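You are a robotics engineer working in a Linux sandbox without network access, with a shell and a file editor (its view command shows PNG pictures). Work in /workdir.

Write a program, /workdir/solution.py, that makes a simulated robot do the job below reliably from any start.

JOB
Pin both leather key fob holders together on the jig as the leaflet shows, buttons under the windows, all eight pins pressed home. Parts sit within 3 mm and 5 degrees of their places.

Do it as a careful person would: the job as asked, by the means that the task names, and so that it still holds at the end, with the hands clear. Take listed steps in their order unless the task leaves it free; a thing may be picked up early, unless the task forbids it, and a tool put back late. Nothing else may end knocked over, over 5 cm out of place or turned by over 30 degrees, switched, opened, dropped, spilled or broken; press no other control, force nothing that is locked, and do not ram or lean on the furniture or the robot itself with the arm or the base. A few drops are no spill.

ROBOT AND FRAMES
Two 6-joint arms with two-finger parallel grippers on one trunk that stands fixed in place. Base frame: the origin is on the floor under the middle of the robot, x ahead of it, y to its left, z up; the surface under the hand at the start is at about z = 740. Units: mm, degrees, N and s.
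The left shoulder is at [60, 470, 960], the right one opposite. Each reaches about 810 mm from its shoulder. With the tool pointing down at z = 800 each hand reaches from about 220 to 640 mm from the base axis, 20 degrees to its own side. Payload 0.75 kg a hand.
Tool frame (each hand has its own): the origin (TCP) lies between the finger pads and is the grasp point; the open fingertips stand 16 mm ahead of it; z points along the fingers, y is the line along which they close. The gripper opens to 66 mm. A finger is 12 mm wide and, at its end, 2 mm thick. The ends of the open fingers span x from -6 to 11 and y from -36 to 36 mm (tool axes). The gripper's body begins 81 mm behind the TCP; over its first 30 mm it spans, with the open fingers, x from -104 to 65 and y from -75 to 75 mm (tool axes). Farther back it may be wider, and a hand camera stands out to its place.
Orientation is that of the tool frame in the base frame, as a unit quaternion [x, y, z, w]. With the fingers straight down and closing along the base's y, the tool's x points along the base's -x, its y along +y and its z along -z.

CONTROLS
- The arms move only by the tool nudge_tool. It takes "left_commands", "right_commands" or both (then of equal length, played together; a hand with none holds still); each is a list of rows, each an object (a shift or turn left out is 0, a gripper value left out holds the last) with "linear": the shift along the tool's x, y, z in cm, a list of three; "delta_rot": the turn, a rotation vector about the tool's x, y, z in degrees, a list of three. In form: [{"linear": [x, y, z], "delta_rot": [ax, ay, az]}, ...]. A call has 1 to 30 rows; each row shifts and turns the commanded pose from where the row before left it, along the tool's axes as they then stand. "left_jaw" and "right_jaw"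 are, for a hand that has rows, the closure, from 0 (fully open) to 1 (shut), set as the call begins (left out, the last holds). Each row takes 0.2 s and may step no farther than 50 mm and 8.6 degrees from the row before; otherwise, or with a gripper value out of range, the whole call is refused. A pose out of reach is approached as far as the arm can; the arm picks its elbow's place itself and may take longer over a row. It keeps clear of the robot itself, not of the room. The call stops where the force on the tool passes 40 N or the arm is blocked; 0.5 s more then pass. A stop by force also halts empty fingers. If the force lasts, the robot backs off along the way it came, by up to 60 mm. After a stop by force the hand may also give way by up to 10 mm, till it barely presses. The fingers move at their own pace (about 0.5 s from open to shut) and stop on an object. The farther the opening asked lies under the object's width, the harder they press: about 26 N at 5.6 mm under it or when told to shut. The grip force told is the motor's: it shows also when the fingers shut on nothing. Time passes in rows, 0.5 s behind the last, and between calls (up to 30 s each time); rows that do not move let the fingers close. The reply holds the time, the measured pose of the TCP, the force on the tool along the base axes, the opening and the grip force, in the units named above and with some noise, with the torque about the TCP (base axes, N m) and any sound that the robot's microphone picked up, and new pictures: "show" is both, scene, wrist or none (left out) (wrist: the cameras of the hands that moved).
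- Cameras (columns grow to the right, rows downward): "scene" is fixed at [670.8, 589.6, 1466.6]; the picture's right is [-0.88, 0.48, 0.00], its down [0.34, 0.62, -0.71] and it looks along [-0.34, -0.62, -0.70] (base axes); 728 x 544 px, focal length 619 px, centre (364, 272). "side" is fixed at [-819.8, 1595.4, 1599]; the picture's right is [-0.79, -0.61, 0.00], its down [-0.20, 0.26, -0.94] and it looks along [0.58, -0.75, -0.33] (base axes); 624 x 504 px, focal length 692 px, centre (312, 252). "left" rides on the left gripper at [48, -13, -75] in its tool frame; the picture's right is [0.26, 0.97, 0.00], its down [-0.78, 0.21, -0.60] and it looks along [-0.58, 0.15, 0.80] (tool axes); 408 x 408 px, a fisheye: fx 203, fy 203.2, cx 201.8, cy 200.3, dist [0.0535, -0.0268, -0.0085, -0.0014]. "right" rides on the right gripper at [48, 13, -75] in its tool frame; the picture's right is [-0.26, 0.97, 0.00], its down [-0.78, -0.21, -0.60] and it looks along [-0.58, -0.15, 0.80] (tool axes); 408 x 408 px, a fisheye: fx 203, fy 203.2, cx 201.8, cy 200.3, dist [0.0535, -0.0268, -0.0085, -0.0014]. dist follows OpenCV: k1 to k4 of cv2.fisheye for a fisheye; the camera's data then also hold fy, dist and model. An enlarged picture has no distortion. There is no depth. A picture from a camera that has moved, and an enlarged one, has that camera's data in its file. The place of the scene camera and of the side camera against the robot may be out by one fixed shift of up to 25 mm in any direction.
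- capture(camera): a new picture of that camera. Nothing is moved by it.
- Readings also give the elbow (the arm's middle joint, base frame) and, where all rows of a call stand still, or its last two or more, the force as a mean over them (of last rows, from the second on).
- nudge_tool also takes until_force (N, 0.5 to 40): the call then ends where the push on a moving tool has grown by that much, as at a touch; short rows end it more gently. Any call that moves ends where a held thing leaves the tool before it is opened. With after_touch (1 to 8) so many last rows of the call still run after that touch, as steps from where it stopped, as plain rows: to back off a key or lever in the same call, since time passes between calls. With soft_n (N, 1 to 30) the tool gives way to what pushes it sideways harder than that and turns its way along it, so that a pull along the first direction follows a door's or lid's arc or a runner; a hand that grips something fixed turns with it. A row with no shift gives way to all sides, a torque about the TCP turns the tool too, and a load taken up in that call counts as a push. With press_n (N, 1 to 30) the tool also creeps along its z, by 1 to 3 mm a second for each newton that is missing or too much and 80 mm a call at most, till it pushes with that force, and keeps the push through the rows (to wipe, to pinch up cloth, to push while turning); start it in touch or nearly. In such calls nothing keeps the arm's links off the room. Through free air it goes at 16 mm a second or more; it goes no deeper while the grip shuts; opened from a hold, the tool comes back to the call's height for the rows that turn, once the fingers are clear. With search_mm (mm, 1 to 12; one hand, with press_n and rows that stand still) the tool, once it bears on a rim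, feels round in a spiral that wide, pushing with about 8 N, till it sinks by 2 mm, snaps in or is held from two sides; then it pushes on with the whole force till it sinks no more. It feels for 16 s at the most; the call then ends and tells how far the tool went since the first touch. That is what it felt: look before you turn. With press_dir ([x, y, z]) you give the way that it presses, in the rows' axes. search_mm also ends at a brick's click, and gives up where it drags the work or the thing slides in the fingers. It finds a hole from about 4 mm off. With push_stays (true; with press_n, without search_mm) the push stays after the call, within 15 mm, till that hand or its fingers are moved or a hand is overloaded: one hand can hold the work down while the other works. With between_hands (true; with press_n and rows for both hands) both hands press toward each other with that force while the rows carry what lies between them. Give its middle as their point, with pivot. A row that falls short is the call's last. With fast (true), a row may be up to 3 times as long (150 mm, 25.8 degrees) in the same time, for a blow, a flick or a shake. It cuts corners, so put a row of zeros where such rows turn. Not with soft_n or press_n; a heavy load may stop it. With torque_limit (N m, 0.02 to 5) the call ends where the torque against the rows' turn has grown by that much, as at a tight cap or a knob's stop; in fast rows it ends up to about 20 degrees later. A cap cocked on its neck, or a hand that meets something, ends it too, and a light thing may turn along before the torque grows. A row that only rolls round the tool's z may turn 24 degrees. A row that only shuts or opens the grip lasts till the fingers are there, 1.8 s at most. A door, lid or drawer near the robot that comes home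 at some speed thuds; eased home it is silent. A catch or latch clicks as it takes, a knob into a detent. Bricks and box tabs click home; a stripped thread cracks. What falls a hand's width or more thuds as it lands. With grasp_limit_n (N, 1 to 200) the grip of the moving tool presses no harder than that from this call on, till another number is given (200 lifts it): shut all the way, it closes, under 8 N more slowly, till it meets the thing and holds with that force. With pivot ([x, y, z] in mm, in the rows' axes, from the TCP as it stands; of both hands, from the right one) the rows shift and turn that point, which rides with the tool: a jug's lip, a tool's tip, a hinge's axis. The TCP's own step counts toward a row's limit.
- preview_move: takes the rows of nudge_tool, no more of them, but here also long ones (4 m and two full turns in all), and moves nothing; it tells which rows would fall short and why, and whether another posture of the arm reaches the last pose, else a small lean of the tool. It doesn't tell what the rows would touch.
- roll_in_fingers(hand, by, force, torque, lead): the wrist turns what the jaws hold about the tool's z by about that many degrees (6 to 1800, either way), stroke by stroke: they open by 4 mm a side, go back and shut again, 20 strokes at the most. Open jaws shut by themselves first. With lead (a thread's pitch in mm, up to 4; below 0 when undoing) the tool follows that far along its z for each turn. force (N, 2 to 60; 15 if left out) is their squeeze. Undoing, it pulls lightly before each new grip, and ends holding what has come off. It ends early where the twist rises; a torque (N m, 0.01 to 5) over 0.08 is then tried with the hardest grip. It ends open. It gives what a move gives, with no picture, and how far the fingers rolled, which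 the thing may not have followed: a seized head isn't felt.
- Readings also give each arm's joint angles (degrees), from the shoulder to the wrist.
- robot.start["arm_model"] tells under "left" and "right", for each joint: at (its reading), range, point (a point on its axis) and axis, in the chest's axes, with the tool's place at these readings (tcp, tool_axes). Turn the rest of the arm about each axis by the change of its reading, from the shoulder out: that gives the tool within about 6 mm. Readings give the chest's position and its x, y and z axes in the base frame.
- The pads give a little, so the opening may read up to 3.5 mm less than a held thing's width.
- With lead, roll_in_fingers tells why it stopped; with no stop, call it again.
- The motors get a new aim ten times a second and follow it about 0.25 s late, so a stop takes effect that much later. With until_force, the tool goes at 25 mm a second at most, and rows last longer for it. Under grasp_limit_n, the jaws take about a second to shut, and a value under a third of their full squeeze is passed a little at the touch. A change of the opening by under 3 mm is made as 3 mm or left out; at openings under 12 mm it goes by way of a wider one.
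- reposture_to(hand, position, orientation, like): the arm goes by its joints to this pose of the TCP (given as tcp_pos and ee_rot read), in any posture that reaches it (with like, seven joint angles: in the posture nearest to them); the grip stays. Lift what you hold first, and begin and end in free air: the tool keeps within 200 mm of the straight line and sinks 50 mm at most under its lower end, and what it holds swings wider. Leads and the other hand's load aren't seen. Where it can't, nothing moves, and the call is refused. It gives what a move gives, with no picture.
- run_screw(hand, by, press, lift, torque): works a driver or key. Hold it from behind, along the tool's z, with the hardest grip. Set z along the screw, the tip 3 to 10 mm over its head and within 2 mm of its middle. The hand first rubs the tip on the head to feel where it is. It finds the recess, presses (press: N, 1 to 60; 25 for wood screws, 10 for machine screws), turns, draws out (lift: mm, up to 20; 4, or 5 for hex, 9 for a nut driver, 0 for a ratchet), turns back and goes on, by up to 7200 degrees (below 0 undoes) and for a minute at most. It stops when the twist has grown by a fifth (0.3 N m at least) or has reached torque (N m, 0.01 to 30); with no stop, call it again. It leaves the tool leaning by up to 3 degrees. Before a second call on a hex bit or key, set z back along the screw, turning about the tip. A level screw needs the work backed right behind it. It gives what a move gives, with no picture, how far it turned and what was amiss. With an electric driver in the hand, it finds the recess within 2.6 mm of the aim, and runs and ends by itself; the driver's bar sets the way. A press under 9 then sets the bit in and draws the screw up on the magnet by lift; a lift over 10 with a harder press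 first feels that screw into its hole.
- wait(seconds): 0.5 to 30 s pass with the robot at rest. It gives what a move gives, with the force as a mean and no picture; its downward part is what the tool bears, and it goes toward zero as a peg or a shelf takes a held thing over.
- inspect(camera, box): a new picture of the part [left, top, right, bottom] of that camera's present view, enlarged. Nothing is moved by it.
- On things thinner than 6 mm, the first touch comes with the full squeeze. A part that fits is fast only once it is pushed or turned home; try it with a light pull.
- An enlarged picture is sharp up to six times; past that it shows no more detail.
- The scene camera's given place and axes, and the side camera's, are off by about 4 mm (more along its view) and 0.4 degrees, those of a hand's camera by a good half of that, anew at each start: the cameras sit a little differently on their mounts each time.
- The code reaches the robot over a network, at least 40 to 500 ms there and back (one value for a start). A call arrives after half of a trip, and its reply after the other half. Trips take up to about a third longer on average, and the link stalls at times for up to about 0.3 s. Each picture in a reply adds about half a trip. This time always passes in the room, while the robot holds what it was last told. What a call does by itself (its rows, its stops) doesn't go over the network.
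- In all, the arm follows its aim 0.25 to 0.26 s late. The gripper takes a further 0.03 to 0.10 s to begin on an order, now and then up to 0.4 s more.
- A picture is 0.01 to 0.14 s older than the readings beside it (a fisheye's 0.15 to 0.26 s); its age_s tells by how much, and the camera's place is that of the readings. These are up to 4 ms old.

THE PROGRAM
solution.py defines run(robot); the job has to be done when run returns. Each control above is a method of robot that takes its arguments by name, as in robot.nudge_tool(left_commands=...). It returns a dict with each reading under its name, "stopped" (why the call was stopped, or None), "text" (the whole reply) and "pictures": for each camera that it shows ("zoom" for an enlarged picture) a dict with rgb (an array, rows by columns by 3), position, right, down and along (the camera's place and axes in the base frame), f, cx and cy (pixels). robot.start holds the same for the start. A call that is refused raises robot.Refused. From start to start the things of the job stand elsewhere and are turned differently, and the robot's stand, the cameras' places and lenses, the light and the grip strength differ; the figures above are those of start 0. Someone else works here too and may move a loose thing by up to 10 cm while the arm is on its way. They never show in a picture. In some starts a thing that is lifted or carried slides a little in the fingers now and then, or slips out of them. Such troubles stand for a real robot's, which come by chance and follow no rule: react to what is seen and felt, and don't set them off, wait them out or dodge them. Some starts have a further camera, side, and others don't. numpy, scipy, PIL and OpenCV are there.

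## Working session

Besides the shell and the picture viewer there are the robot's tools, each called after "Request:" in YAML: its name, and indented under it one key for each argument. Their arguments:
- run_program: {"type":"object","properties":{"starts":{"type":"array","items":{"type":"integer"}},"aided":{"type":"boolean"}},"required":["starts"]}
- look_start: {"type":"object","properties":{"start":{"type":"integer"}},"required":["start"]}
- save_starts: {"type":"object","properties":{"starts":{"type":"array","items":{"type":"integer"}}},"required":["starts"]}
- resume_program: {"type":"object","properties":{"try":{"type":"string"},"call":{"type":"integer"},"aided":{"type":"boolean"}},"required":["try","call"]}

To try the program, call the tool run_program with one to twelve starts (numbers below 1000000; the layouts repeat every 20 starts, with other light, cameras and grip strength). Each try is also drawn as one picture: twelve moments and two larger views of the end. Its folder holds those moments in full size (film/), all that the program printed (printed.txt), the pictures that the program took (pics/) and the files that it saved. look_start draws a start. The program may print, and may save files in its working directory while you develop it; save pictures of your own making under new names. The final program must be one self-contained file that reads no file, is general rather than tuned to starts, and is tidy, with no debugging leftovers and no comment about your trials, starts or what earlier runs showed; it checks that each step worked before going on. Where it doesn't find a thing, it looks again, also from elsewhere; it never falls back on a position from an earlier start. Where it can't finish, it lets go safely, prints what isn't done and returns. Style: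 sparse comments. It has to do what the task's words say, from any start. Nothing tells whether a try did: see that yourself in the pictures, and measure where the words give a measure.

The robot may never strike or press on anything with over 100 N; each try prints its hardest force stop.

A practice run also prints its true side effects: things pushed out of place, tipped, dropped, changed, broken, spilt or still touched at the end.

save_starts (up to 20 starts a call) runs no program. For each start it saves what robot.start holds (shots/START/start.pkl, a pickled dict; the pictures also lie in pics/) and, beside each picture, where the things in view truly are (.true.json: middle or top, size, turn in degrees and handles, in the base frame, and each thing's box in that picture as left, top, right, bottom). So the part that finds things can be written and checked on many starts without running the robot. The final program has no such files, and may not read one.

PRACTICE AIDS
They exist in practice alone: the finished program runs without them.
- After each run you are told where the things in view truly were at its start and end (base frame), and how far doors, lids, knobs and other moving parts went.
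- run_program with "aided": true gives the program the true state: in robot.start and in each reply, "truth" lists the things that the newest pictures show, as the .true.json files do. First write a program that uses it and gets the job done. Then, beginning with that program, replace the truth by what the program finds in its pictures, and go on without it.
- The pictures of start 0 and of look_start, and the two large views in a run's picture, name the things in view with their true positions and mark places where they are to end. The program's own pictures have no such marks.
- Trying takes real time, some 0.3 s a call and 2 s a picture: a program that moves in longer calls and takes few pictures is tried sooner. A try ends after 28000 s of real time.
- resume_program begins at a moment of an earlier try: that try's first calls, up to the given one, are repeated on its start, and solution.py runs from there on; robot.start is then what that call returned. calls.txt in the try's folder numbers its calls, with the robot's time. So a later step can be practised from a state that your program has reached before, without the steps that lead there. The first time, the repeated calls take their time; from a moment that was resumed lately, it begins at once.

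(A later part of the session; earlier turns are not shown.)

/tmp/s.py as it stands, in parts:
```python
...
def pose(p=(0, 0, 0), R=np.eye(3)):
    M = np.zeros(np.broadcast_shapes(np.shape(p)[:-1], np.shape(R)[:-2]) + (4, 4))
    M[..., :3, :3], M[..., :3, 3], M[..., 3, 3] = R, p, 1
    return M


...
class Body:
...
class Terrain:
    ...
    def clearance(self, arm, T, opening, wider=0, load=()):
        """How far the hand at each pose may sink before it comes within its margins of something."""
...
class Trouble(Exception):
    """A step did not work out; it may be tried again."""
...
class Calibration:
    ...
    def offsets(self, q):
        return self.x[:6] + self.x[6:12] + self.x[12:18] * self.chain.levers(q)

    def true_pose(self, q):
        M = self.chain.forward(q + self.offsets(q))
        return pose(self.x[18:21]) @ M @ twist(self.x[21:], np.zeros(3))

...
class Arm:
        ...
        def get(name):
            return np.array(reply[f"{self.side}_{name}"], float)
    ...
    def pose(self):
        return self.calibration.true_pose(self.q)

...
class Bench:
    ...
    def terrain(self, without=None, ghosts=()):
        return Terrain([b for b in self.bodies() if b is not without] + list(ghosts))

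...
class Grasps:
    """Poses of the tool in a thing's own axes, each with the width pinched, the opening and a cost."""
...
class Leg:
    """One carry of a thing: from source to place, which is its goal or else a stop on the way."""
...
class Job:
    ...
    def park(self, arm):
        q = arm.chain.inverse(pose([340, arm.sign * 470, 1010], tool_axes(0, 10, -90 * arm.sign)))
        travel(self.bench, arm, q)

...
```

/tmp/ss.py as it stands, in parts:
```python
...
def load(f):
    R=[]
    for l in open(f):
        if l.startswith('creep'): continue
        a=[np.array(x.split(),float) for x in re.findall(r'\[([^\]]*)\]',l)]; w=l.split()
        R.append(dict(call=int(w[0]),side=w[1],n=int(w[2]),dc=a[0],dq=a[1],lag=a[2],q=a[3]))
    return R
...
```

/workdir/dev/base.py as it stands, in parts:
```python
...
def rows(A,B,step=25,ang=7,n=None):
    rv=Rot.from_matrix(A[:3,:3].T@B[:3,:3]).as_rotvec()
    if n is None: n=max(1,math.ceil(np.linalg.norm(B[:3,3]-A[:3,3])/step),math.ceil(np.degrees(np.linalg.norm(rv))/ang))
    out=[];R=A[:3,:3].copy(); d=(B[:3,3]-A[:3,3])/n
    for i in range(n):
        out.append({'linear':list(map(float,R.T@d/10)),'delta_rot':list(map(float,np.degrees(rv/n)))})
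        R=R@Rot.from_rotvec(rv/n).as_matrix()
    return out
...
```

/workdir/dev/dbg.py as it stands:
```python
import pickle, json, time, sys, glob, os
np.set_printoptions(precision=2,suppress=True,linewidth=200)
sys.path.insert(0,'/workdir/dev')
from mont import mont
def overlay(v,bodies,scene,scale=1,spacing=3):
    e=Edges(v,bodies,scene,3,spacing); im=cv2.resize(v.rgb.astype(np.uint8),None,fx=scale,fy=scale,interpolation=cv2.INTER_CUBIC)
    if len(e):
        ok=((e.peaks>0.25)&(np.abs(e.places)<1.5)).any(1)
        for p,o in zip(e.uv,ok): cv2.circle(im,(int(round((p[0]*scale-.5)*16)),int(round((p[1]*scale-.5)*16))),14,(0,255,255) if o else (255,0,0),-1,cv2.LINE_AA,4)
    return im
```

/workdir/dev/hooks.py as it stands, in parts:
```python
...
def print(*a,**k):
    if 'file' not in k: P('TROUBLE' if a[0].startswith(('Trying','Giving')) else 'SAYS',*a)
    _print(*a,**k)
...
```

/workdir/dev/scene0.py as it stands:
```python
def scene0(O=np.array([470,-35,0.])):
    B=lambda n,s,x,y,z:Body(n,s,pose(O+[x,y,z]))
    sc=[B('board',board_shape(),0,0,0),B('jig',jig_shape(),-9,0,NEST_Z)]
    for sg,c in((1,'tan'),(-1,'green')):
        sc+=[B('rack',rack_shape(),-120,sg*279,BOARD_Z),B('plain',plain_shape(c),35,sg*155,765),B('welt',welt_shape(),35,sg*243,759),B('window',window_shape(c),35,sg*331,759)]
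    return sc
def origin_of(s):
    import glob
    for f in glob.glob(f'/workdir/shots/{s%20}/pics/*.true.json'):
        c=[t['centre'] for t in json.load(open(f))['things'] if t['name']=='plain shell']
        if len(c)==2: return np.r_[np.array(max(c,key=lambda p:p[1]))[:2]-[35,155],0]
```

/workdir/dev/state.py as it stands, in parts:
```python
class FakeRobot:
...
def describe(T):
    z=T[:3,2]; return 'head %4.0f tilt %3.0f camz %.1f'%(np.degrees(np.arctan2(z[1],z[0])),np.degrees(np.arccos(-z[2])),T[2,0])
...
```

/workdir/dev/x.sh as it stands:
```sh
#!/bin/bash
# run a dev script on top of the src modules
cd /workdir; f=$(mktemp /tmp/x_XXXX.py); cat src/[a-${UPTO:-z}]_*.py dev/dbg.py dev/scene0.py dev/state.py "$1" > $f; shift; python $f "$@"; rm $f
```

```bash
cd /workdir; cat >> dev/state.py <<'X'
def load_ck(d,call):
    """The job at a checkpoint, on a robot that records its rows."""
    n=int(d.split('start')[-1]); st=pickle.load(open('%s/ck%04d.pkl'%(d,call),'rb'))
    job=Job(FakeRobot(n)); b=job.bench
    for x,M in zip(b.fixed,st['fixed']): x.pose=M
    b.leaflet.pose,b.platform.pose,b.loose=st['leaflet'],st['platform'],[]
    for k,s,M in st['loose']:
        x=Body('pin',b.pin_shape,M,s) if k=='pin' else b.parts[k,s]; x.pose=M; b.loose.append(x)
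    for a,e in zip(b.arms,st['arms']):
        a.chain.__dict__.update(e['chain']); a.lens.__dict__.update(e['lens']); a.snags=e['snags']; a.calibration.posture=e['posture']
        a.calibration.x,a.calibration.P,a.camera,a.command,a.hold=e['x'],e['P'],e['camera'],e['command'],e['hold']; a.friction.__dict__.update(e['friction'])
        a.held=None if e['held'] is None else b.loose[e['held']]; a.q=e['posture'].copy(); a.gap=50
    job.active=None if st['active'] is None else b.arms[st['active']]
    job.pinned={h:b.loose[i] for h,i in st.get('pinned',{}).items()}; job.laid={b.loose[i] for i in st['laid']}; job.__dict__.update(st['more'])
    if st['leg']: job.leg=Leg(0,job.active,job.active.held,Grasps(pose(),0,st['leg'][0],0),None,None,st['leg'][1])
    return job
X
cat > /tmp/t8.py <<'X'
for call in (799,838):
    job=load_ck('runs/037_start33',call); arm=job.active; b=job.bench
    print(arm.side,'q',arm.q,'cmd',arm.command,'offs',arm.calibration.offsets(arm.q),'low',arm.chain.low,'high',arm.chain.high)
    print(arm.pose[:3,3],describe(arm.pose))
    def send(w,**k):
        ter=b.terrain()
        for q in w:
            T=arm.calibration.true_pose(q); print(q.round(1),T[:3,3].round(),describe(T),'clear',ter.clearance(arm,T[None],66)[0].round(1))
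        raise Trouble()
    arm.send=send
    try: job.park(arm)
    except Trouble: pass
X
dev/x.sh /tmp/t8.py
```

```text
left q [-53.16  70.16  44.32  62.11  49.67 -86.63] cmd [-53.21  68.28  45.12  62.39  49.75 -87.  ] offs [-0.24  0.47 -1.09 -0.17 -1.48 -2.66] low [-175.    -92.77   14.   -175.      6.   -175.  ] high [175.    81.23 166.77 175.   126.   175.  ]
[547.03  39.57 821.33] head    1 tilt  54 camz -0.8
[-53.2  69.8  45.1  62.4  49.7 -87. ] [546.  41. 820.] head    1 tilt  53 camz -0.8 clear 7.8
[-53.2  68.9  45.1  62.4  49.7 -87. ] [547.  40. 832.] head    1 tilt  54 camz -0.8 clear 19.5
[-53.2  68.9  45.1  62.4  49.7 -87. ] [547.  40. 832.] head    1 tilt  54 camz -0.8 clear 19.5
[-53.2  68.9  45.1  62.4  49.7 -87. ] [547.  40. 832.] head    1 tilt  54 camz -0.8 clear 19.5
[-53.1  68.9  44.7  61.9  50.  -86.6] [548.  40. 833.] head    1 tilt  54 camz -0.8 clear 21.4
[-51.7  66.8  46.4  60.2  50.6 -86.7] [555.  56. 843.] head    3 tilt  53 camz -0.8 clear 21.7
[-50.3  64.7  48.1  58.6  51.1 -86.8] [560.  73. 851.] head    5 tilt  52 camz -0.8 clear 30.9
[-48.9  63.5  49.8  57.   51.6 -86.9] [564.  90. 851.] head    7 tilt  50 camz -0.8 clear 30.1
[-47.5  61.5  51.6  55.3  52.1 -87. ] [568. 107. 859.] head    9 tilt  49 camz -0.8 clear 48.6
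[-46.1  59.4  53.3  53.7  52.6 -87.1] [571. 123. 867.] head   10 tilt  48 camz -0.7 clear 70.6
[-44.7  57.3  55.   52.1  53.2 -87.2] [574. 140. 876.] head   12 tilt  47 camz -0.7 clear 83.3
[-43.3  55.2  56.8  50.4  53.7 -87.3] [575. 156. 884.] head   14 tilt  46 camz -0.7 clear 109.8
[-41.9  53.1  58.5  48.8  54.2 -87.3] [576. 173. 892.] head   15 tilt  45 camz -0.7 clear 117.5
[-40.5  51.   60.2  47.2  54.7 -87.4] [576. 189. 900.] head   17 tilt  44 camz -0.7 clear 119.4
[-39.1  48.9  61.9  45.5  55.2 -87.5] [575. 206. 907.] head   18 tilt  42 camz -0.7 clear 126.6
[-37.7  46.8  63.7  43.9  55.8 -87.6] [574. 222. 915.] head   20 tilt  41 camz -0.6 clear 140.5
[-36.3  44.7  65.4  42.3  56.3 -87.7] [571. 238. 922.] head   21 tilt  40 camz -0.6 clear 147.2
[-34.9  42.6  67.1  40.6  56.8 -87.8] [568. 254. 929.] head   23 tilt  39 camz -0.6 clear 153.7
[-33.5  40.5  68.8  39.   57.3 -87.9] [565. 269. 935.] head   24 tilt  37 camz -0.6 clear 160.0
[-32.1  38.5  70.6  37.4  57.9 -88. ] [560. 284. 942.] head   25 tilt  36 camz -0.6 clear 154.6
[-30.7  36.4  72.3  35.7  58.4 -88.1] [555. 299. 948.] head   26 tilt  35 camz -0.5 clear 159.6
[-29.3  34.3  74.   34.1  58.9 -88.1] [549. 313. 954.] head   27 tilt  34 camz -0.5 clear 177.5
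[-27.9  32.2  75.7  32.5  59.4 -88.2] [542. 327. 959.] head   28 tilt  32 camz -0.5 clear 182.8
[-26.5  30.1  77.5  30.8  59.9 -88.3] [535. 341. 965.] head   29 tilt  31 camz -0.5 clear 187.9
[-25.1  28.   79.2  29.2  60.5 -88.4] [528. 354. 970.] head   30 tilt  30 camz -0.5 clear 203.7
[-23.7  25.9  80.9  27.5  61.  -88.5] [520. 366. 975.] head   31 tilt  29 camz -0.4 clear 209.5
[-22.3  23.8  82.7  25.9  61.5 -88.6] [511. 378. 979.] head   31 tilt  27 camz -0.4 clear 213.9
[-20.9  21.7  84.4  24.3  62.  -88.7] [502. 389. 983.] head   32 tilt  26 camz -0.4 clear 218.0
[-19.5  19.6  86.1  22.6  62.5 -88.8] [492. 400. 987.] head   32 tilt  25 camz -0.4 clear 221.9
[-18.1  17.5  87.8  21.   63.1 -88.9] [482. 410. 991.] head   32 tilt  23 camz -0.3 clear 225.6
[-16.7  15.4  89.6  19.4  63.6 -88.9] [472. 420. 994.] head   32 tilt  22 camz -0.3 clear 229.0
[-15.3  13.3  91.3  17.7  64.1 -89. ] [462. 429. 997.] head   32 tilt  21 camz -0.3 clear 232.1
[-13.9  11.2  93.   16.1  64.6 -89.1] [ 451.  437. 1000.] head   31 tilt  20 camz -0.3 clear 235.0
[-12.5   9.2  94.7  14.5  65.1 -89.2] [ 440.  445. 1003.] head   30 tilt  19 camz -0.2 clear 237.7
[-11.1   7.1  96.5  12.8  65.7 -89.3] [ 428.  452. 1005.] head   29 tilt  17 camz -0.2 clear 240.1
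[ -9.7   5.   98.2  11.2  66.2 -89.4] [ 417.  459. 1007.] head   27 tilt  16 camz -0.2 clear 242.3
[ -8.3   2.9  99.9   9.6  66.7 -89.5] [ 406.  464. 1009.] head   24 tilt  15 camz -0.1 clear 244.2
[ -6.9   0.8 101.6   7.9  67.2 -89.6] [ 394.  470. 1010.] head   21 tilt  14 camz -0.1 clear 245.9
[ -5.5  -1.3 103.4   6.3  67.7 -89.7] [ 383.  474. 1011.] head   18 tilt  14 camz -0.1 clear 247.4
[ -4.1  -3.4 105.1   4.7  68.3 -89.8] [ 371.  478. 1012.] head   13 tilt  13 camz -0.1 clear 248.6
[ -2.7  -5.5 106.8   3.   68.8 -89.8] [ 360.  481. 1013.] head    8 tilt  12 camz -0.0 clear 249.5
[ -1.3  -7.6 108.6   1.4  69.3 -89.9] [ 348.  484. 1013.] head    3 tilt  12 camz -0.0 clear 250.3
[  0.1  -9.7 110.3  -0.2  69.8 -90. ] [ 337.  486. 1014.] head   -3 tilt  12 camz 0.0 clear 250.6
right q [ 40.93  66.96  37.3  -17.39  62.9   48.95] cmd [ 40.84  64.54  38.75 -17.56  62.06  48.98] offs [ 0.19  0.08 -0.43 -1.67 -3.28 -0.97] low [-175.    -92.77   14.   -175.      6.   -175.  ] high [175.    81.23 166.77 175.   126.   175.  ]
[553.56 -76.75 823.86] head   -3 tilt  24 camz -0.4
[ 40.8  66.7  38.8 -17.6  62.1  49. ] [552. -80. 819.] head   -4 tilt  24 camz -0.4 clear 3.9
[ 40.8  65.7  38.8 -17.6  62.1  49. ] [554. -78. 830.] head   -2 tilt  24 camz -0.4 clear 15.2
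[ 40.8  65.7  38.8 -17.6  62.1  49. ] [554. -78. 830.] head   -2 tilt  24 camz -0.4 clear 15.2
[ 40.8  65.7  38.8 -17.6  62.1  49. ] [554. -78. 830.] head   -2 tilt  24 camz -0.4 clear 15.2
[ 40.8  65.7  37.9 -17.6  63.   49. ] [555. -79. 834.] head   -3 tilt  24 camz -0.4 clear 19.5
[ 39.4  63.1  40.3 -17.   63.2  50.4] [558. -94. 847.] head   -3 tilt  24 camz -0.4 clear 22.9
[ 38.   60.9  42.7 -16.5  63.4  51.8] [ 560. -110.  855.] head   -5 tilt  23 camz -0.4 clear 32.0
[ 36.7  59.1  45.2 -15.9  63.6  53.1] [ 560. -126.  860.] head   -6 tilt  22 camz -0.4 clear 36.6
[ 35.3  56.5  47.6 -15.3  63.9  54.5] [ 561. -141.  871.] head   -7 tilt  22 camz -0.4 clear 60.7
[ 33.9  54.   50.  -14.7  64.1  55.9] [ 560. -157.  882.] head   -8 tilt  21 camz -0.4 clear 91.8
[ 32.6  51.4  52.4 -14.1  64.3  57.2] [ 559. -173.  893.] head   -9 tilt  21 camz -0.4 clear 120.8
[ 31.2  48.9  54.9 -13.6  64.5  58.6] [ 557. -189.  904.] head   -9 tilt  21 camz -0.3 clear 130.9
[ 29.8  46.3  57.3 -13.   64.7  60. ] [ 554. -204.  914.] head  -10 tilt  20 camz -0.3 clear 140.7
[ 28.5  43.8  59.7 -12.4  65.   61.3] [ 551. -220.  924.] head  -10 tilt  20 camz -0.3 clear 150.0
[ 27.1  41.2  62.1 -11.8  65.2  62.7] [ 546. -235.  933.] head  -11 tilt  19 camz -0.3 clear 159.0
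[ 25.7  38.7  64.5 -11.3  65.4  64.1] [ 541. -251.  942.] head  -11 tilt  19 camz -0.3 clear 167.6
[ 24.4  36.2  67.  -10.7  65.6  65.4] [ 535. -266.  950.] head  -11 tilt  18 camz -0.3 clear 175.7
[ 23.   33.6  69.4 -10.1  65.8  66.8] [ 528. -280.  958.] head  -12 tilt  18 camz -0.3 clear 183.4
[21.6 31.1 71.8 -9.5 66.  68.2] [ 520. -295.  966.] head  -12 tilt  18 camz -0.3 clear 190.6
[20.3 28.5 74.2 -8.9 66.3 69.6] [ 512. -309.  973.] head  -12 tilt  17 camz -0.3 clear 197.4
[18.9 26.  76.6 -8.4 66.5 70.9] [ 503. -323.  979.] head  -12 tilt  17 camz -0.2 clear 203.6
[17.6 23.4 79.1 -7.8 66.7 72.3] [ 494. -336.  985.] head  -12 tilt  17 camz -0.2 clear 199.2
[16.2 20.9 81.5 -7.2 66.9 73.7] [ 483. -349.  990.] head  -12 tilt  16 camz -0.2 clear 193.4
[14.8 18.4 83.9 -6.6 67.1 75. ] [ 473. -361.  995.] head  -12 tilt  16 camz -0.2 clear 198.1
[13.5 15.8 86.3 -6.  67.3 76.4] [ 461. -373. 1000.] head  -12 tilt  16 camz -0.2 clear 223.5
[12.1 13.3 88.8 -5.5 67.6 77.8] [ 450. -384. 1003.] head  -12 tilt  15 camz -0.2 clear 227.2
[10.7 10.7 91.2 -4.9 67.8 79.1] [ 438. -395. 1006.] head  -12 tilt  15 camz -0.2 clear 236.2
[ 9.4  8.2 93.6 -4.3 68.  80.5] [ 425. -405. 1009.] head  -11 tilt  15 camz -0.1 clear 244.8
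[ 8.   5.6 96.  -3.7 68.2 81.9] [ 412. -414. 1011.] head  -11 tilt  14 camz -0.1 clear 246.8
[ 6.6  3.1 98.4 -3.1 68.4 83.2] [ 399. -423. 1013.] head  -10 tilt  14 camz -0.1 clear 248.3
[  5.3   0.5 100.9  -2.6  68.6  84.6] [ 386. -431. 1013.] head  -10 tilt  14 camz -0.1 clear 249.2
[  3.9  -2.  103.3  -2.   68.9  86. ] [ 372. -438. 1014.] head   -9 tilt  14 camz -0.1 clear 249.5
[  2.5  -4.5 105.7  -1.4  69.1  87.3] [ 359. -445. 1013.] head   -8 tilt  13 camz -0.1 clear 249.3
[  1.2  -7.1 108.1  -0.8  69.3  88.7] [ 345. -451. 1012.] head   -7 tilt  13 camz -0.0 clear 248.5
[ -0.2  -9.6 110.6  -0.2  69.5  90.1] [ 331. -456. 1011.] head   -6 tilt  13 camz -0.0 clear 247.2
```

```bash
cd /workdir; cat > /tmp/t8.py <<'X'
import glob
for d in ('runs/037_start33','runs/037_start8'):
  for f in sorted(glob.glob(d+'/ck*.pkl'))[:24]:
    st=pickle.load(open(f,'rb')); a=st['active']; e=st['arms'][a]
    print(st['call'],a,'q',e['posture'][:3].round(0),'lag',(e['posture']-e['command']).round(1),'sag',e['friction']['x'][:6].round(2),'play',e['friction']['x'][6:12].round(2))
X
dev/x.sh /tmp/t8.py
```

```text
49 1 q [ 35.  11. 116.] lag [-0.   0.7 -0.1  0.5 -0.2 -0.2] sag [-0.    0.37 -0.17  0.23 -0.    0.02] play [0.17 0.63 0.29 0.05 0.24 0.16]
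51 1 q [ 35.  11. 116.] lag [-0.   3.3  1.9 -3.5 -3.3  4.7] sag [-0.    0.37 -0.17  0.23 -0.    0.02] play [0.17 0.63 0.29 0.05 0.24 0.16]
55 1 q [40. 65. 35.] lag [ 0.2  0.2 -0.  -0.2 -0.   0.7] sag [ 0.05  0.48 -0.15  0.28  0.03  0.03] play [0.13 0.53 0.32 0.05 0.25 0.17]
57 1 q [40. 65. 35.] lag [ 0.2  1.9  2.3 -0.6 -3.   1.7] sag [ 0.05  0.48 -0.15  0.28  0.03  0.03] play [0.13 0.53 0.32 0.05 0.25 0.17]
61 1 q [40. 65. 34.] lag [ 0.   1.3 -1.5  0.6  1.1 -0.4] sag [ 0.02  0.4  -0.19  0.28 -0.01  0.03] play [0.1  0.46 0.36 0.05 0.24 0.17]
68 1 q [31. 68. 46.] lag [ 0.1  2.9 -0.6  0.6 -2.2 -0.5] sag [ 0.03  0.34 -0.12  0.27  0.02  0.03] play [0.11 0.51 0.35 0.05 0.26 0.17]
74 1 q [27. 72. 36.] lag [ 0.1  2.7  0.4  1.4 -2.1 -1.5] sag [ 0.03  0.36 -0.14  0.29  0.05  0.04] play [0.11 0.5  0.36 0.06 0.25 0.16]
108 1 q [57. 68. 45.] lag [-0.2  1.3  1.1 -0.4 -1.5  0.9] sag [ 0.03  0.28 -0.2   0.26  0.2   0.04] play [0.14 0.59 0.24 0.12 0.16 0.18]
149 0 q [-52.  68.  43.] lag [-0.1  1.7  0.2  0.1  0.2 -0.4] sag [-0.06  0.24  0.1  -0.06 -0.15 -0.04] play [0.14 0.57 0.35 0.13 0.18 0.16]
196 1 q [44. 61. 57.] lag [ 0.1  2.7  0.2 -1.5 -2.   2.4] sag [ 0.1   0.21 -0.22  0.17 -0.04  0.07] play [0.1  0.47 0.05 0.05 0.18 0.09]
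296 1 q [44. 63. 52.] lag [-0.   1.9 -0.2  0.3  0.2 -0.1] sag [ 0.04  0.29 -0.35  0.31  0.22  0.01] play [0.14 0.46 0.14 0.08 0.06 0.08]
320 0 q [-45.  48.  75.] lag [-0.2  2.7  1.1  0.4 -3.  -0.7] sag [-0.11  0.05  0.09 -0.07 -0.16 -0.05] play [0.16 0.66 0.3  0.13 0.15 0.14]
340 0 q [-38.  55.  61.] lag [ 0.1  1.7 -0.6 -0.4  0.6  0.2] sag [-0.11  0.07  0.11 -0.11 -0.12 -0.04] play [0.17 0.67 0.25 0.11 0.09 0.13]
374 0 q [-52.  72.  37.] lag [-0.   1.9 -0.8 -0.6  0.2  0.4] sag [-0.13  0.3   0.   -0.12 -0.16 -0.04] play [0.17 0.54 0.31 0.13 0.15 0.05]
414 1 q [42. 64. 45.] lag [0.1 1.6 0.2 0.1 0.1 0.3] sag [-0.03  0.31 -0.09  0.29  0.2  -0.02] play [0.08 0.67 0.35 0.05 0.24 0.05]
511 0 q [-51.  70.  38.] lag [ 0.   1.7 -0.1 -0.1  0.1  0.3] sag [ 0.05  0.17  0.15  0.02 -0.26 -0.03] play [0.05 0.5  0.24 0.11 0.17 0.08]
577 1 q [42. 62. 48.] lag [-0.   2.6  1.1 -0.6 -2.5  1.4] sag [ 0.07  0.38 -0.21  0.32 -0.01 -0.  ] play [0.11 0.62 0.32 0.07 0.2  0.08]
638 1 q [45. 60. 56.] lag [ 0.   3.   0.6 -1.3 -1.8  2.3] sag [ 0.05  0.32 -0.05  0.41  0.18 -0.02] play [0.08 0.7  0.26 0.06 0.23 0.08]
686 1 q [44. 60. 58.] lag [-0.1  1.8 -0.4  0.8  0.2 -0.7] sag [-0.04  0.48 -0.41  0.39  0.24 -0.06] play [0.05 0.56 0.17 0.05 0.21 0.05]
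799 0 q [-53.  70.  44.] lag [ 0.1  1.9 -0.8 -0.3 -0.1  0.4] sag [-0.02  0.11 -0.06  0.12 -0.28 -0.11] play [0.06 0.22 0.3  0.12 0.1  0.11]
838 1 q [41. 67. 37.] lag [ 0.1  2.4 -1.5  0.2  0.8 -0. ] sag [ 0.08  0.07 -0.29  0.29  0.05 -0.02] play [0.09 0.21 0.33 0.06 0.15 0.07]
865 0 q [-45.  60.  61.] lag [ 0.2  2.9  0.2  5.2 -0.1 -6. ] sag [-0.09  0.32 -0.13 -0.25  0.32 -0.05] play [0.07 0.47 0.2  0.07 0.14 0.11]
873 0 q [-28.  64.  53.] lag [ 0.1  2.8  0.1 -3.1 -0.7  3.5] sag [-0.03  0.18 -0.09 -0.28  0.15 -0.03] play [0.05 0.56 0.18 0.05 0.16 0.11]
888 0 q [-51.  54.  73.] lag [ 0.   1.5  0.6  1.6 -1.7 -2.1] sag [-0.01  0.16 -0.02 -0.22  0.24 -0.02] play [0.05 0.59 0.23 0.13 0.26 0.21]
49 1 q [ 49.  -6. 133.] lag [-0.2 -0.1 -0.1  0.3 -0.5 -0.6] sag [ 0.04 -0.08 -0.06  0.11 -0.05  0.02] play [0.12 0.47 0.42 0.1  0.18 0.19]
77 1 q [68. 58. 65.] lag [ 0.3  2.5 -2.3 -0.1  0.1  0.7] sag [-0.04 -0.11 -0.01 -0.01 -0.09  0.04] play [0.07 0.46 0.27 0.05 0.09 0.16]
111 0 q [-56.  61.  51.] lag [-0.1  1.9 -0.3 -0.1  0.2  0.2] sag [-0.05  0.21 -0.15 -0.21  0.14  0.01] play [0.15 0.46 0.35 0.1  0.15 0.05]
149 1 q [50. 50. 71.] lag [-0.   1.4 -0.   0.1  0.2 -0.1] sag [ 0.03  0.02  0.36  0.37 -0.11 -0.  ] play [0.06 0.59 0.05 0.09 0.11 0.09]
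187 0 q [-55.  63.  45.] lag [ 0.1  1.6  0.1  0.   0.2 -0.2] sag [-0.    0.24 -0.15 -0.18  0.07  0.02] play [0.14 0.48 0.35 0.12 0.17 0.1 ]
230 1 q [50. 50. 71.] lag [-0.   1.2  0.5  0.2 -0.2  0.1] sag [ 0.06 -0.08  0.43  0.27 -0.09  0.01] play [0.08 0.51 0.19 0.1  0.05 0.1 ]
285 0 q [-56.  61.  51.] lag [-0.1  1.7 -0.1 -0.1  0.2 -0.1] sag [-0.06  0.16  0.16 -0.02 -0.21  0.  ] play [0.14 0.43 0.28 0.13 0.13 0.13]
339 1 q [49. 51. 68.] lag [-0.   1.2  0.6 -0.1 -0.4  0.6] sag [ 0.07 -0.13  0.2   0.08 -0.13  0.05] play [0.15 0.46 0.34 0.11 0.11 0.13]
386 0 q [-54.  62.  44.] lag [ 0.1  1.8 -0.3 -0.2  0.4 -0.2] sag [-0.09  0.19  0.16 -0.   -0.29 -0.02] play [0.2  0.35 0.28 0.11 0.15 0.14]
432 1 q [43. 57. 51.] lag [-0.1  1.5  0.2  0.4 -0.2 -0.3] sag [ 0.1   0.08  0.17  0.33 -0.12  0.05] play [0.09 0.66 0.42 0.07 0.17 0.05]
493 0 q [-31.  55.  77.] lag [ 0.   1.6 -0.7  0.1  0.4 -0.2] sag [-0.13  0.4  -0.21 -0.15  0.41 -0.04] play [0.1  0.43 0.16 0.07 0.06 0.13]
545 1 q [57. 55. 75.] lag [-0.   1.3 -0.4  0.2 -0.1  0.1] sag [ 0.02 -0.07  0.1   0.33 -0.32  0.01] play [0.09 0.59 0.38 0.17 0.06 0.06]
600 0 q [-58.  56.  73.] lag [-0.1  1.5 -0.5 -0.2  0.1  0.2] sag [-0.03  0.42 -0.26 -0.15  0.44 -0.02] play [0.21 0.58 0.31 0.08 0.12 0.13]
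677 0 q [-61.  71.  40.] lag [-0.   2.2 -1.  -0.5  0.4  0.4] sag [-0.01  0.57 -0.39 -0.37  0.46  0.11] play [0.09 0.44 0.12 0.13 0.2  0.14]
730 0 q [-33.  51.  82.] lag [-0.1  1.5 -0.5 -0.4  0.1  0.4] sag [-0.02  0.6  -0.33 -0.35  0.31  0.12] play [0.15 0.87 0.07 0.06 0.18 0.19]
794 0 q [-66.  56.  72.] lag [-0.1  1.5 -0.5 -0.5  0.2  0.5] sag [ 0.01  0.66 -0.1  -0.18  0.22  0.14] play [0.13 0.8  0.17 0.16 0.05 0.17]
865 1 q [66. 54. 76.] lag [-0.1  1.3 -0.4  0.   0.1  0.2] sag [-0.04 -0.04 -0.12  0.19  0.03 -0.05] play [0.1  0.59 0.17 0.12 0.05 0.08]
893 0 q [-55.  55.  66.] lag [ 0.2  2.2  0.5  0.2 -2.1 -0. ] sag [ 0.03  0.25 -0.17 -0.18  0.14  0.13] play [0.15 0.59 0.2  0.05 0.06 0.14]
966 1 q [ 55.  39. 107.] lag [ 0.2  1.1 -0.4  0.2  0.4  0.3] sag [0.09 0.07 0.05 0.01 0.09 0.05] play [0.06 0.61 0.13 0.07 0.09 0.07]
982 1 q [46. 45. 71.] lag [ 0.2  0.5  2.2 -0.1 -1.2  0.4] sag [0.15 0.08 0.29 0.08 0.29 0.06] play [0.05 0.64 0.05 0.06 0.12 0.06]
1008 1 q [50. 51. 59.] lag [ 0.   0.8  0.7 -0.  -0.6  0.5] sag [ 0.08  0.09 -0.04  0.02  0.09  0.08] play [0.05 0.59 0.31 0.05 0.15 0.05]
1024 1 q [36. 55. 52.] lag [ 0.1  1.5  0.4 -0.3  0.3  0.1] sag [ 0.1   0.16 -0.02  0.1   0.1   0.1 ] play [0.07 0.53 0.42 0.05 0.07 0.14]
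1044 1 q [45. 54. 55.] lag [-0.3  0.5  1.8 -0.  -1.5  0.7] sag [0.02 0.1  0.06 0.03 0.14 0.1 ] play [0.05 0.57 0.4  0.05 0.09 0.16]
1067 0 q [-50.  54.  56.] lag [-0.2  1.   1.3 -0.1 -1.2  0.5] sag [-0.02  0.3  -0.07 -0.24  0.12  0.16] play [0.1  0.5  0.32 0.06 0.18 0.16]
```

```bash
cd /workdir; grep -E "PICK|STOP|LAY|RESULT|DRAG|WAYOUT|TROUBLE|!!|INSERT|truth" runs/037_start31/dbg.txt | cut -c1-220 | sed -n 1,200p | awk -F'[][]' '$2>=150'; ls runs/037_start31/*.pkl runs/037_start17/*.pkl | tr '\n' ' '
```

```text
[159]       truth plain shell [ 506. -188.  763.] yaw 0 tilt 0
[160]       truth plain shell [ 502. -191.  781.] yaw 0 tilt 1
[160] LAY green plain shell head 0 tilt 25 camz 0.4 yz -0.0
[161]       truth plain shell [460. -93. 803.] yaw 0 tilt 0
[165]       truth plain shell [460. -92. 796.] yaw 0 tilt 0
[166]       truth plain shell [461. -91. 793.] yaw 0 tilt 0
[167]       truth plain shell [461. -91. 791.] yaw 0 tilt 0
[171]       truth plain shell [461. -90. 788.] yaw 0 tilt 0
[172]       truth stitching pin [588. 301. 752.] yaw -36.0 tilt 109
[173]       truth plain shell [463. -89. 787.] yaw 0 tilt 0
[174]       truth stitching pin [588. 301. 752.] yaw -38.0 tilt 109
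[178]       truth plain shell [462. -89. 797.] yaw 0 tilt 1
[179]       truth plain shell [462. -89. 794.] yaw 0 tilt 1
[180]       truth plain shell [462. -89. 792.] yaw 0 tilt 1
[188]       truth stitching pin [588. 301. 752.] yaw -40.0 tilt 109
[190]       truth stitching pin [588. 301. 752.] yaw -43.0 tilt 109
[199]       truth stitching pin [588. 301. 752.] yaw -45.0 tilt 109
[201]       truth stitching pin [588. 301. 752.] yaw -47.0 tilt 109
[203]       truth stitching pin [588. 301. 752.] yaw -49.0 tilt 109
[211]       truth stitching pin [447. 348. 752.] yaw 96.0 tilt 109
[216]       truth plain shell [461. -90. 785.] yaw 0 tilt 5
[220] RESULT green plain shell [ 0.5   0.22  2.04  4.03 -0.03 -0.  ] 0.94/553 o032_result.jpg
[220] TROUBLE Trying again: the green plain shell does not sit right.
[222] PICK right green plain shell at [ -8.5 -55.8 787.2] rot [ 4. -0. -0.] head 38 tilt 6 camz -0.1 yz 0.1 w 58.0 open 66.0 cost 4.16 last True
[236] LAY green plain shell head -20 tilt 5 camz -0.1 yz -0.0
[241]       truth plain shell [460. -90. 797.] yaw 0 tilt 1
[258]       truth plain shell [460. -92. 800.] yaw 0 tilt 1
[268]       truth plain shell [461. -91. 785.] yaw 0 tilt 1
[269]       truth plain shell [461. -91. 783.] yaw 0 tilt 0
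[273] RESULT green plain shell [ 0.03 -0.22 -0.28  0.5   0.21  0.44] 0.99/549 o038_result.jpg
[273] DRAG ['black remote at [121.6  13.2 762.2] rot [-17.5  24.3 -68.4]']
[284]       truth car remote [597. -29. 756.] yaw -76.0 tilt 28
[285]       truth stitching pin [447. 348. 752.] yaw 94.0 tilt 109
[286]       truth car remote [602. -27. 755.] yaw -79.0 tilt 34
[287]       truth car remote [606. -28. 749.] yaw -92.0 tilt 0
[293] DRAGGED ['black remote at [136.7   4.7 748.3] rot [ -0.5   1.1 -93. ]'] left head -31 tilt 38 camz 0.6 yz -0.0
[293] DRAG ['black remote at [136.7   4.7 748.3] rot [ -0.5   1.1 -93. ]']
[315]       truth car remote [604. -28. 749.] yaw -94.0 tilt 0
[319] DRAGGED ['black remote at [135.2   5.6 748.7] rot [ -0.2   0.3 -94.5]'] right head 61 tilt 49 camz -0.8 yz 0.0
[319] DRAG ['black remote at [135.2   5.6 748.7] rot [ -0.2   0.3 -94.5]']
[335]       truth car remote [605. -29. 749.] yaw -96.0 tilt 0
[339] DRAGGED ['black remote at [135.6   4.  748.9] rot [ -0.    0.  -96.4]'] right head 60 tilt 49 camz -0.8 yz 0.0
[339] TROUBLE Trying again: the black remote did not budge.
[341] DRAG ['black remote at [135.6   4.  748.9] rot [ -0.    0.  -96.4]']
[341] DRAGGED ['black remote at [135.6   4.  748.9] rot [ -0.    0.  -96.4]'] right head 60 tilt 48 camz -0.7 yz 0.0
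[341] TROUBLE Trying again: the black remote is out of reach.
[347] DRAG ['black remote at [134.6   5.1 748.5] rot [ -0.1   0.2 -96.6]']
[364]       truth car remote [605. -31. 749.] yaw -98.0 tilt 0
[368] DRAGGED ['black remote at [136.1   3.  748.8] rot [  0.1  -0.  -98. ]'] right head 60 tilt 49 camz -0.8 yz 0.0
[368] TROUBLE Trying again: the black remote did not budge.
[370] DRAG ['black remote at [136.1   3.  748.8] rot [  0.1  -0.  -98. ]']
[370] DRAGGED ['black remote at [136.1   3.  748.8] rot [  0.1  -0.  -98. ]'] right head 60 tilt 48 camz -0.7 yz 0.0
[370] TROUBLE Trying again: the black remote is out of reach.
[376] DRAG ['black remote at [135.1   4.  748.6] rot [  0.    0.2 -98.2]']
[394] DRAGGED ['black remote at [136.1   2.  749. ] rot [ -0.   -0.1 -98.8]'] right head 61 tilt 48 camz -0.7 yz 0.0
[394] TROUBLE Trying again: the black remote did not budge.
[396] DRAG ['black remote at [136.1   2.  749. ] rot [ -0.   -0.1 -98.8]']
[396] DRAGGED ['black remote at [136.1   2.  749. ] rot [ -0.   -0.1 -98.8]'] right head 61 tilt 47 camz -0.7 yz 0.0
[396] TROUBLE Trying again: the black remote is out of reach.
[403] DRAG ['black remote at [135.2   3.6 748.2] rot [ -0.4   0.6 -98.9]']
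[403] DRAGGED ['black remote at [135.2   3.6 748.2] rot [ -0.4   0.6 -98.9]'] right head 5 tilt 35 camz 0.6 yz -0.0
[403] TROUBLE Trying again: the black remote is out of reach.
[409] DRAG ['black remote at [135.4   3.6 748.4] rot [ -0.1   0.2 -98.8]']
[409] DRAGGED ['black remote at [135.4   3.6 748.4] rot [ -0.1   0.2 -98.8]'] right head 5 tilt 34 camz 0.6 yz 0.0
[409] TROUBLE Trying again: the black remote is out of reach.
[415] DRAG ['black remote at [135.3   3.6 748.6] rot [ -0.1   0.3 -98.8]']
[415] DRAGGED ['black remote at [135.3   3.6 748.6] rot [ -0.1   0.3 -98.8]'] right head 5 tilt 35 camz 0.6 yz 0.0
[415] TROUBLE Trying again: the black remote is out of reach.
[421] DRAG ['black remote at [135.4   3.7 748.4] rot [ -0.2   0.3 -98.8]']
[421] DRAGGED ['black remote at [135.4   3.7 748.4] rot [ -0.2   0.3 -98.8]'] right head 5 tilt 35 camz 0.6 yz -0.0
[421] TROUBLE Trying again: the black remote is out of reach.
[427] DRAG ['black remote at [135.3   3.5 748.5] rot [ -0.    0.1 -98.8]']
[427] DRAGGED ['black remote at [135.3   3.5 748.5] rot [ -0.    0.1 -98.8]'] right head 5 tilt 35 camz 0.6 yz 0.0
[427] TROUBLE Trying again: the black remote is out of reach.
runs/037_start17/ck0070.pkl runs/037_start17/ck0079.pkl runs/037_start17/ck0083.pkl runs/037_start17/ck0097.pkl runs/037_start17/ck0101.pkl runs/037_start17/ck0119.pkl runs/037_start17/ck0123.pkl runs/037_start17/ck0136.pkl runs/037_start17/ck0168.pkl runs/037_start17/ck0216.pkl runs/037_start17/ck0262.pkl runs/037_start17/ck0264.pkl runs/037_start17/ck0268.pkl runs/037_start17/ck0270.pkl runs/037_start17/ck0274.pkl runs/037_start17/ck0276.pkl runs/037_start17/ck0280.pkl runs/037_start17/ck0282.pkl runs/037_start17/ck0286.pkl runs/037_start17/ck0288.pkl runs/037_start17/ck0292.pkl runs/037_start17/ck0294.pkl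 runs/037_start17/ck0298.pkl runs/037_start17/ck0300.pkl runs/037_start17/ck0304.pkl runs/037_start17/ck0306.pkl runs/037_start17/ck0310.pkl runs/037_start17/ck0312.pkl runs/037_start17/ck0316.pkl runs/037_start17/ck0318.pkl runs/037_start31/ck0097.pkl runs/037_start31/ck0135.pkl runs/037_start31/ck0222.pkl runs/037_start31/ck0273.pkl runs/037_start31/ck0293.pkl runs/037_start31/ck0319.pkl runs/037_start31/ck0341.pkl runs/037_start31/ck0343.pkl runs/037_start31/ck0347.pkl runs/037_start31/ck0370.pkl runs/037_start31/ck0372.pkl runs/037_start31/ck0376.pkl runs/037_start31/ck0396.pkl runs/037_start31/ck0398.pkl runs/037_start31/ck0403.pkl runs/037_start31/ck0405.pkl runs/037_start31/ck0409.pkl runs/037_start31/ck0411.pkl runs/037_start31/ck0415.pkl runs/037_start31/ck0417.pkl runs/037_start31/ck0421.pkl runs/037_start31/ck0423.pkl runs/037_start31/ck0427.pkl 
```

```bash
cd /workdir; cat runs/037_start17/dbg.txt | cut -c1-200 | sed -n 30,135p; cat /tmp/t6.py
```

```text
[45]     reg right [ 4.08 -0.6  -1.99 -0.14  0.06  0.56] 0.87/610 o018_reg.jpg
[45]   hover right [-170  -80]
[48]     reg right [-0.48  3.06 -1.22 -0.38 -0.02  0.01] 0.75/615 o019_reg.jpg
[48]   hover right [-170 -290]
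[51]     reg right [-0.41 -0.18 -0.76 -0.07  0.12 -0.14] 0.89/574 
[51]   hover right [-100 -190  960]
[54]     reg right [ 0.71 -1.19 -0.53 -0.13 -0.02 -0.1 ] 0.89/729 
[54]   hover right [-100    0  960]
[57]     reg right [ 0.56 -0.14 -0.94 -0.11 -0.05  0.05] 0.83/732 
[57]   hover right [110   0 960]
[60]     reg right [-0.01 -0.96  0.17 -0.07 -0.01  0.3 ] 0.88/496 
[60]   hover right [ 110 -190  960]
[63]     reg right [ 0.48  0.03  0.34  0.05 -0.08  0.1 ] 0.74/376 
[63]   hover right [ 110 -360  960]
[66]     reg right [ 0.21 -0.1   0.29  0.05 -0.04  0.  ] 0.66/294 
[66]   hover right [-100 -380  960]
[69]     reg right [ 0.15  0.06  0.01  0.09  0.02 -0.14] 0.94/341 
[70]  confirm True brass pin at [-150.8 -366.   758.1] head 2 pitch 0.0 0.50/58 o020_conf.jpg
[70] PICK left brass pin at [-99.4  38.7 758.1] head 176 pitch 0.0 head -4 tilt 15 camz 0.3 yz 0.0 w 12.2 open 23.0 cost 17.93 last False
[74]       truth stitching pin [419. 341. 758.] yaw -3.0 tilt 90
[74]       truth stitching pin [373.  22. 758.] yaw 76.0 tilt 90
[74]       truth stitching pin [356. -38. 758.] yaw 15.0 tilt 90
[74]       truth stitching pin [419. -66. 758.] yaw 155.0 tilt 87
[74]       truth stitching pin [ 428. -348.  758.] yaw -32.0 tilt 90
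[74]       truth stitching pin [ 441. -283.  758.] yaw -34.0 tilt 90
[74]       truth stitching pin [ 383. -399.  758.] yaw 94.0 tilt 90
[75]       truth stitching pin [439. -78. 758.] yaw -177.0 tilt 90
[76]     reg left [ 0.57 -0.38  1.11 -0.12  0.05  0.06] 0.90/397 
[77]     SPYFAIL [0. 0. 0. 0. 0. 0.] ['0.06/9', '0.03/3', '0.05/8', '0.00/0', '0.12/20', '0.10/18', '0.00/0', '0.00/0', '0.00/0'] o021_spy.jpg
[77] TROUBLE Trying again: the brass pin is no longer where it was.
[79]   hover left [-119.   39.  960.]
[82]     reg left [ 0.28  0.11  0.45 -0.01 -0.04  0.04] 0.81/707 
[83]  confirm True brass pin at [-82.6 -28.5 758.1] head -86 pitch -0.2 0.68/77 o022_conf.jpg
[83] PICK right brass pin at [-82.6 -28.5 758.1] head -86 pitch -0.2 head 4 tilt 50 camz -0.0 yz -0.8 w 7.7 open 12.5 cost 35.78 last False
[89]     reg right [ 0.03 -1.77 -1.   -0.32  0.55  0.01] 0.82/372 
[90]     spy [-0.49 -0.1  -0.    0.02  0.    1.  ] ['0.49/61', '0.50/63', '0.49/61', '0.47/8', '0.28/35', '0.31/33', '0.29/6', '0.29/7', '0.17/8'] o023_spy.jpg
[92]     sink () [ 2.9  -0.14 14.1 ] -> [ 0.75 -0.15  0.61] 2 calls [5.24 0.61]
[94]     reg right [-0.19 -0.19 -0.23  0.02  0.05 -0.04] 0.76/324 
[95]     SPYFAIL [0. 0. 0. 0. 0. 0.] ['0.46/46', '0.41/29', '0.38/29', '0.76/13', '0.14/13'] o024_spy.jpg
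[95] TROUBLE Trying again: the brass pin is no longer where it was.
[97]   hover right [-103.  -29.  960.]
[100]     reg right [ 0.23 -0.13 -0.19 -0.1  -0.07  0.05] 0.83/731 
[101]  confirm True brass pin at [-82.8 -29.  758. ] head -86 pitch -0.3 0.63/78 o025_conf.jpg
[101] PICK right brass pin at [-82.8 -29.  758. ] head -86 pitch -0.3 head 4 tilt 50 camz -0.0 yz -0.8 w 7.7 open 12.5 cost 38.51 last False
[104]     reg right [ 0.11 -0.5  -0.61 -0.21  0.03  0.05] 0.82/358 
[105]     spy [-0.26  0.56  0.09 -0.24 -0.02  0.81] ['0.53/66', '0.51/63', '0.55/69', '0.12/5', '0.51/65', '0.30/31', '0.22/5', '0.24/6', '0.20/11'] o026_spy.jpg
[107]     sink () [-0.72  0.26 12.57] -> [-1.61 -1.35 -1.6 ] 2 calls [ 1.68 -1.6 ]
[114]     sink () [-0.18 -1.49 10.4 ] -> [ 0.88 -0.18  1.22] 6 calls [3.81 1.52 1.33 1.32 1.22 1.22]
[116]     reg right [-0.27 -0.12 -0.1   0.01  0.02 -0.06] 0.75/317 
[117]     SPYFAIL [0. 0. 0. 0. 0. 0.] ['0.41/30', '0.34/15', '0.37/30', '0.00/0', '0.41/30', '0.38/19', '0.25/4', '0.02/1', '0.05/4'] o027_spy.jpg
[117] TROUBLE Trying again: the brass pin is no longer where it was.
[119]   hover right [-103.  -28.  960.]
[122]     reg right [ 0.24 -0.28 -0.28 -0.07 -0.03 -0.04] 0.82/724 
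[123]  confirm True brass pin at [-82.7 -29.1 757.8] head -86 pitch 1.1 0.62/78 o028_conf.jpg
[123] DRAG ['brass pin at [-82.7 -29.1 757.8] head -86 pitch 1.1']
[126]     reg right [ 0.24 -0.01 -0.29  0.15  0.01  0.16] 0.90/385 
[127]     spy [-0.04  0.19 -0.09  0.06  0.01  0.38] ['0.70/105'] o029_spy.jpg
[128]     jaws 0 0.0 22.4
[134]     sink () [-6.47  4.09 17.86] -> [1.59 0.73 4.66] 6 calls [9.25 4.66 4.66 4.58 4.58 4.66]
[134] DRAGGED ['brass pin at [-82.7 -28.9 757.7] head -86 pitch 1.0'] right head 160 tilt 10 camz -0.2 yz -0.0
[134] TROUBLE Trying again: the right hand was held up.
[136] DRAG ['brass pin at [-82.7 -28.9 757.7] head -86 pitch 1.0']
[139]     reg right [ 0.28 -0.4  -0.02 -0.08  0.06 -0.07] 0.95/363 
[140]     spy [-0.08  0.3  -0.04  0.04  0.01  0.2 ] ['0.65/82'] o030_spy.jpg
[141]     jaws 0 0.0 22.1
[148]     sink () [-7.08 -4.2  19.44] -> [-1.68  1.04 -1.78] 7 calls [11.72 10.62  8.93  6.33  3.72  2.34 -1.78]
[155]     sink () [-2.52 -3.04  2.88] -> [-1.84 -1.19 -2.17] 6 calls [ 5.28  5.02  4.91  2.7   1.5  -2.17]
[158]     sink () [-2.77 -2.64  4.5 ] -> [-0.54 -0.18  0.2 ] 2 calls [1.99 0.2 ]
[159]       trim 2.5 [-1.68 -0.46  0.91]
[160]       trim 2.5 [-1.74 -0.41  0.92]
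[161]       trim 2.5 [0.57 0.59 0.44]
[162]       truth stitching pin [436. -78. 758.] yaw -175.0 tilt 90
[162]       trim 2.5 [0.63 1.33 0.53]
[163]       truth stitching pin [433. -79. 758.] yaw -174.0 tilt 90
[163]       trim 2.5 [-1.14  1.73  0.14]
[165]     jaws 40 39.9 0.1
[167]     reg right [ 0.02 -0.04  0.18  0.    0.05 -0.04] 0.94/307 
[168]     spy [-6.37 -1.16  0.19  0.04  0.05  2.6 ] ['0.67/107', '0.64/101', '0.62/98', '0.56/95'] o031_spy.jpg
[168] DRAGGED ['brass pin at [-89.2 -29.7 757.8] head -83 pitch 0.9'] right head -147 tilt 11 camz -0.2 yz 0.0
[168] PICK left tan plain shell at [ 35. 155. 765.] rot [0. 0. 0.] head 0 tilt 40 camz 0.6 yz 0.0 w 58.0 open 66.0 cost 4.22 last True
[174]       truth pinning jig [505. -35. 768.] yaw -90.0 tilt 0
[174]       truth fob holder board [495. -35. 756.] yaw -90.0 tilt 0
[174]     reg left [ 0.2   0.28 -0.14  0.08  0.05 -0.01] 0.75/328 
[175]     spy [ 0.24 -0.09 -0.12  0.36  0.22 -0.03] ['0.93/540'] o032_spy.jpg
[177]     sink () [-1.7  -2.18 12.83] -> [ 0.88 -1.06  0.71] 2 calls [4.98 0.71]
[179]       truth fob holder leaflet [801. -15. 873.] yaw -98.0 tilt 0
[179]     reg left [-0.12 -0.17  0.    0.04  0.01 -0.06] 0.79/295 
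[180]     spy [ 0.08 -0.04  0.04  0.05  0.04 -0.07] ['0.94/551'] o033_spy.jpg
[180]    steered [1.25 5.37] [-0.63 -0.31 -0.46]
[182]     sink (0,) [ 0.53 -1.03  5.07] -> [-0.34 -0.23  0.01] 2 calls [1.7  0.01]
[182]     home_in [-0.34 -0.23  0.31] -> [-0.34 -0.23  0.31] 0 calls None
[183]     jaws 0 57.0 29.3
[184]       truth plain shell [555. 121. 782.] yaw 0 tilt 1
[184] LAY tan plain shell head -1 tilt 40 camz 0.6 yz 0.0
[185]       truth plain shell [511.  22. 802.] yaw 0 tilt 0
[187]     reg left [ 0.14  0.56  0.53  0.08 -0.01  0.  ] 0.85/453 
[188]     hold [ 0.13 -0.07  0.19  0.26  0.2   0.01] 0.73/415 gap 57.0 o034_hold.jpg
[188]     sharp [ 0.13  0.39  0.16  0.04 -0.01  0.06] 0.81/209
[189]       truth plain shell [511.  22. 794.] yaw 0 tilt 0
[190]       truth plain shell [512.  21. 792.] yaw 0 tilt 0
[193]       truth plain shell [511.  22. 790.] yaw 0 tilt 1
[193]     sink () [ 0.12  0.71 11.74] -> [ 0.2   1.17 -0.04] 5 calls [ 3.61  2.29  1.72  1.19 -0.04]
[196]     sink () [ 0.52  0.37 13.34] -> [ 0.6   1.62 -0.9 ] 2 calls [ 3.92 -0.9 ]
[199]       truth plain shell [511.  23. 788.] yaw 0 tilt 0
[199]     sink () [ 0.06  1.68 10.4 ] -> [ 0.07  1.69 -2.55] 2 calls [ 1.24 -2.55]
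[203]     sink () [-1.29  0.62 11.49] -> [0.87 0.37 0.4 ] 3 calls [5.08 1.12 0.4 ]
for n in sys.argv[1:]:
    b=load_bench('runs/'+n); t=time.time(); print('start',n,len(b.pins),'boxed',[relp(b,p) for p in b.pins if boxed_in(b,p)],'%.1fs'%(time.time()-t))
    def bring(bodies,goal,fin=True):
        for k in range(7):
            t=time.time()
            L=Planner(b,bodies,goal).fetch(fin)
            if L is None:
                (cost,arm,tool,top,shift),body=min([(plan_drag(b,x,[]),x) for x in bodies],key=lambda p:p[0][0])
                print('   DRAG',relp(b,body),'%.1f'%cost,arm.side,describe(tool),shift.round(),'%.1fs'%(time.time()-t))
                if np.isinf(cost): return body
                body.pose=shifted(body.pose,0.8*shift); continue
            if not L.last or L.cost>8: print('  ',L.body,L.arm.side,'last' if L.last else 'STOP %s'%(L.place[:2,3]-b.board.at[:2]).round(),'%.1f'%L.cost,relp(b,L.body),describe(L.source@L.grasp.tools),'|',describe(L.place@L.grasp.tools),L.grasp.width,L.grasp.opening,'%.1fs'%(time.time()-t))
            L.body.pose=L.place
            if L.last or not fin: return L.body
        print('   !!!! stuck'); return bodies[0]
    goal=lambda s,hx,hy:b.place_of('window shell',s)@pose([hx,hy,FLANGE-PIN_COLLAR+4.5])
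    for _ in range(5):
        pins=[p for p in b.pins if boxed_in(b,p)]
        if pins: bring(pins,goal(1,*HOLES[0]),False)
    print('  -- parts')
    for kind in LAYERS:
        for s in (1,-1):
            if b.parts[kind,s] in b.loose: bring([b.parts[kind,s]],b.place_of(kind,s))
    stack(b); free=b.pins
    for hx,hy in HOLES:
        for s in (1,-1):
            if not free: break
            p=bring(free,goal(s,hx,hy))
            if p: free.remove(p)
```

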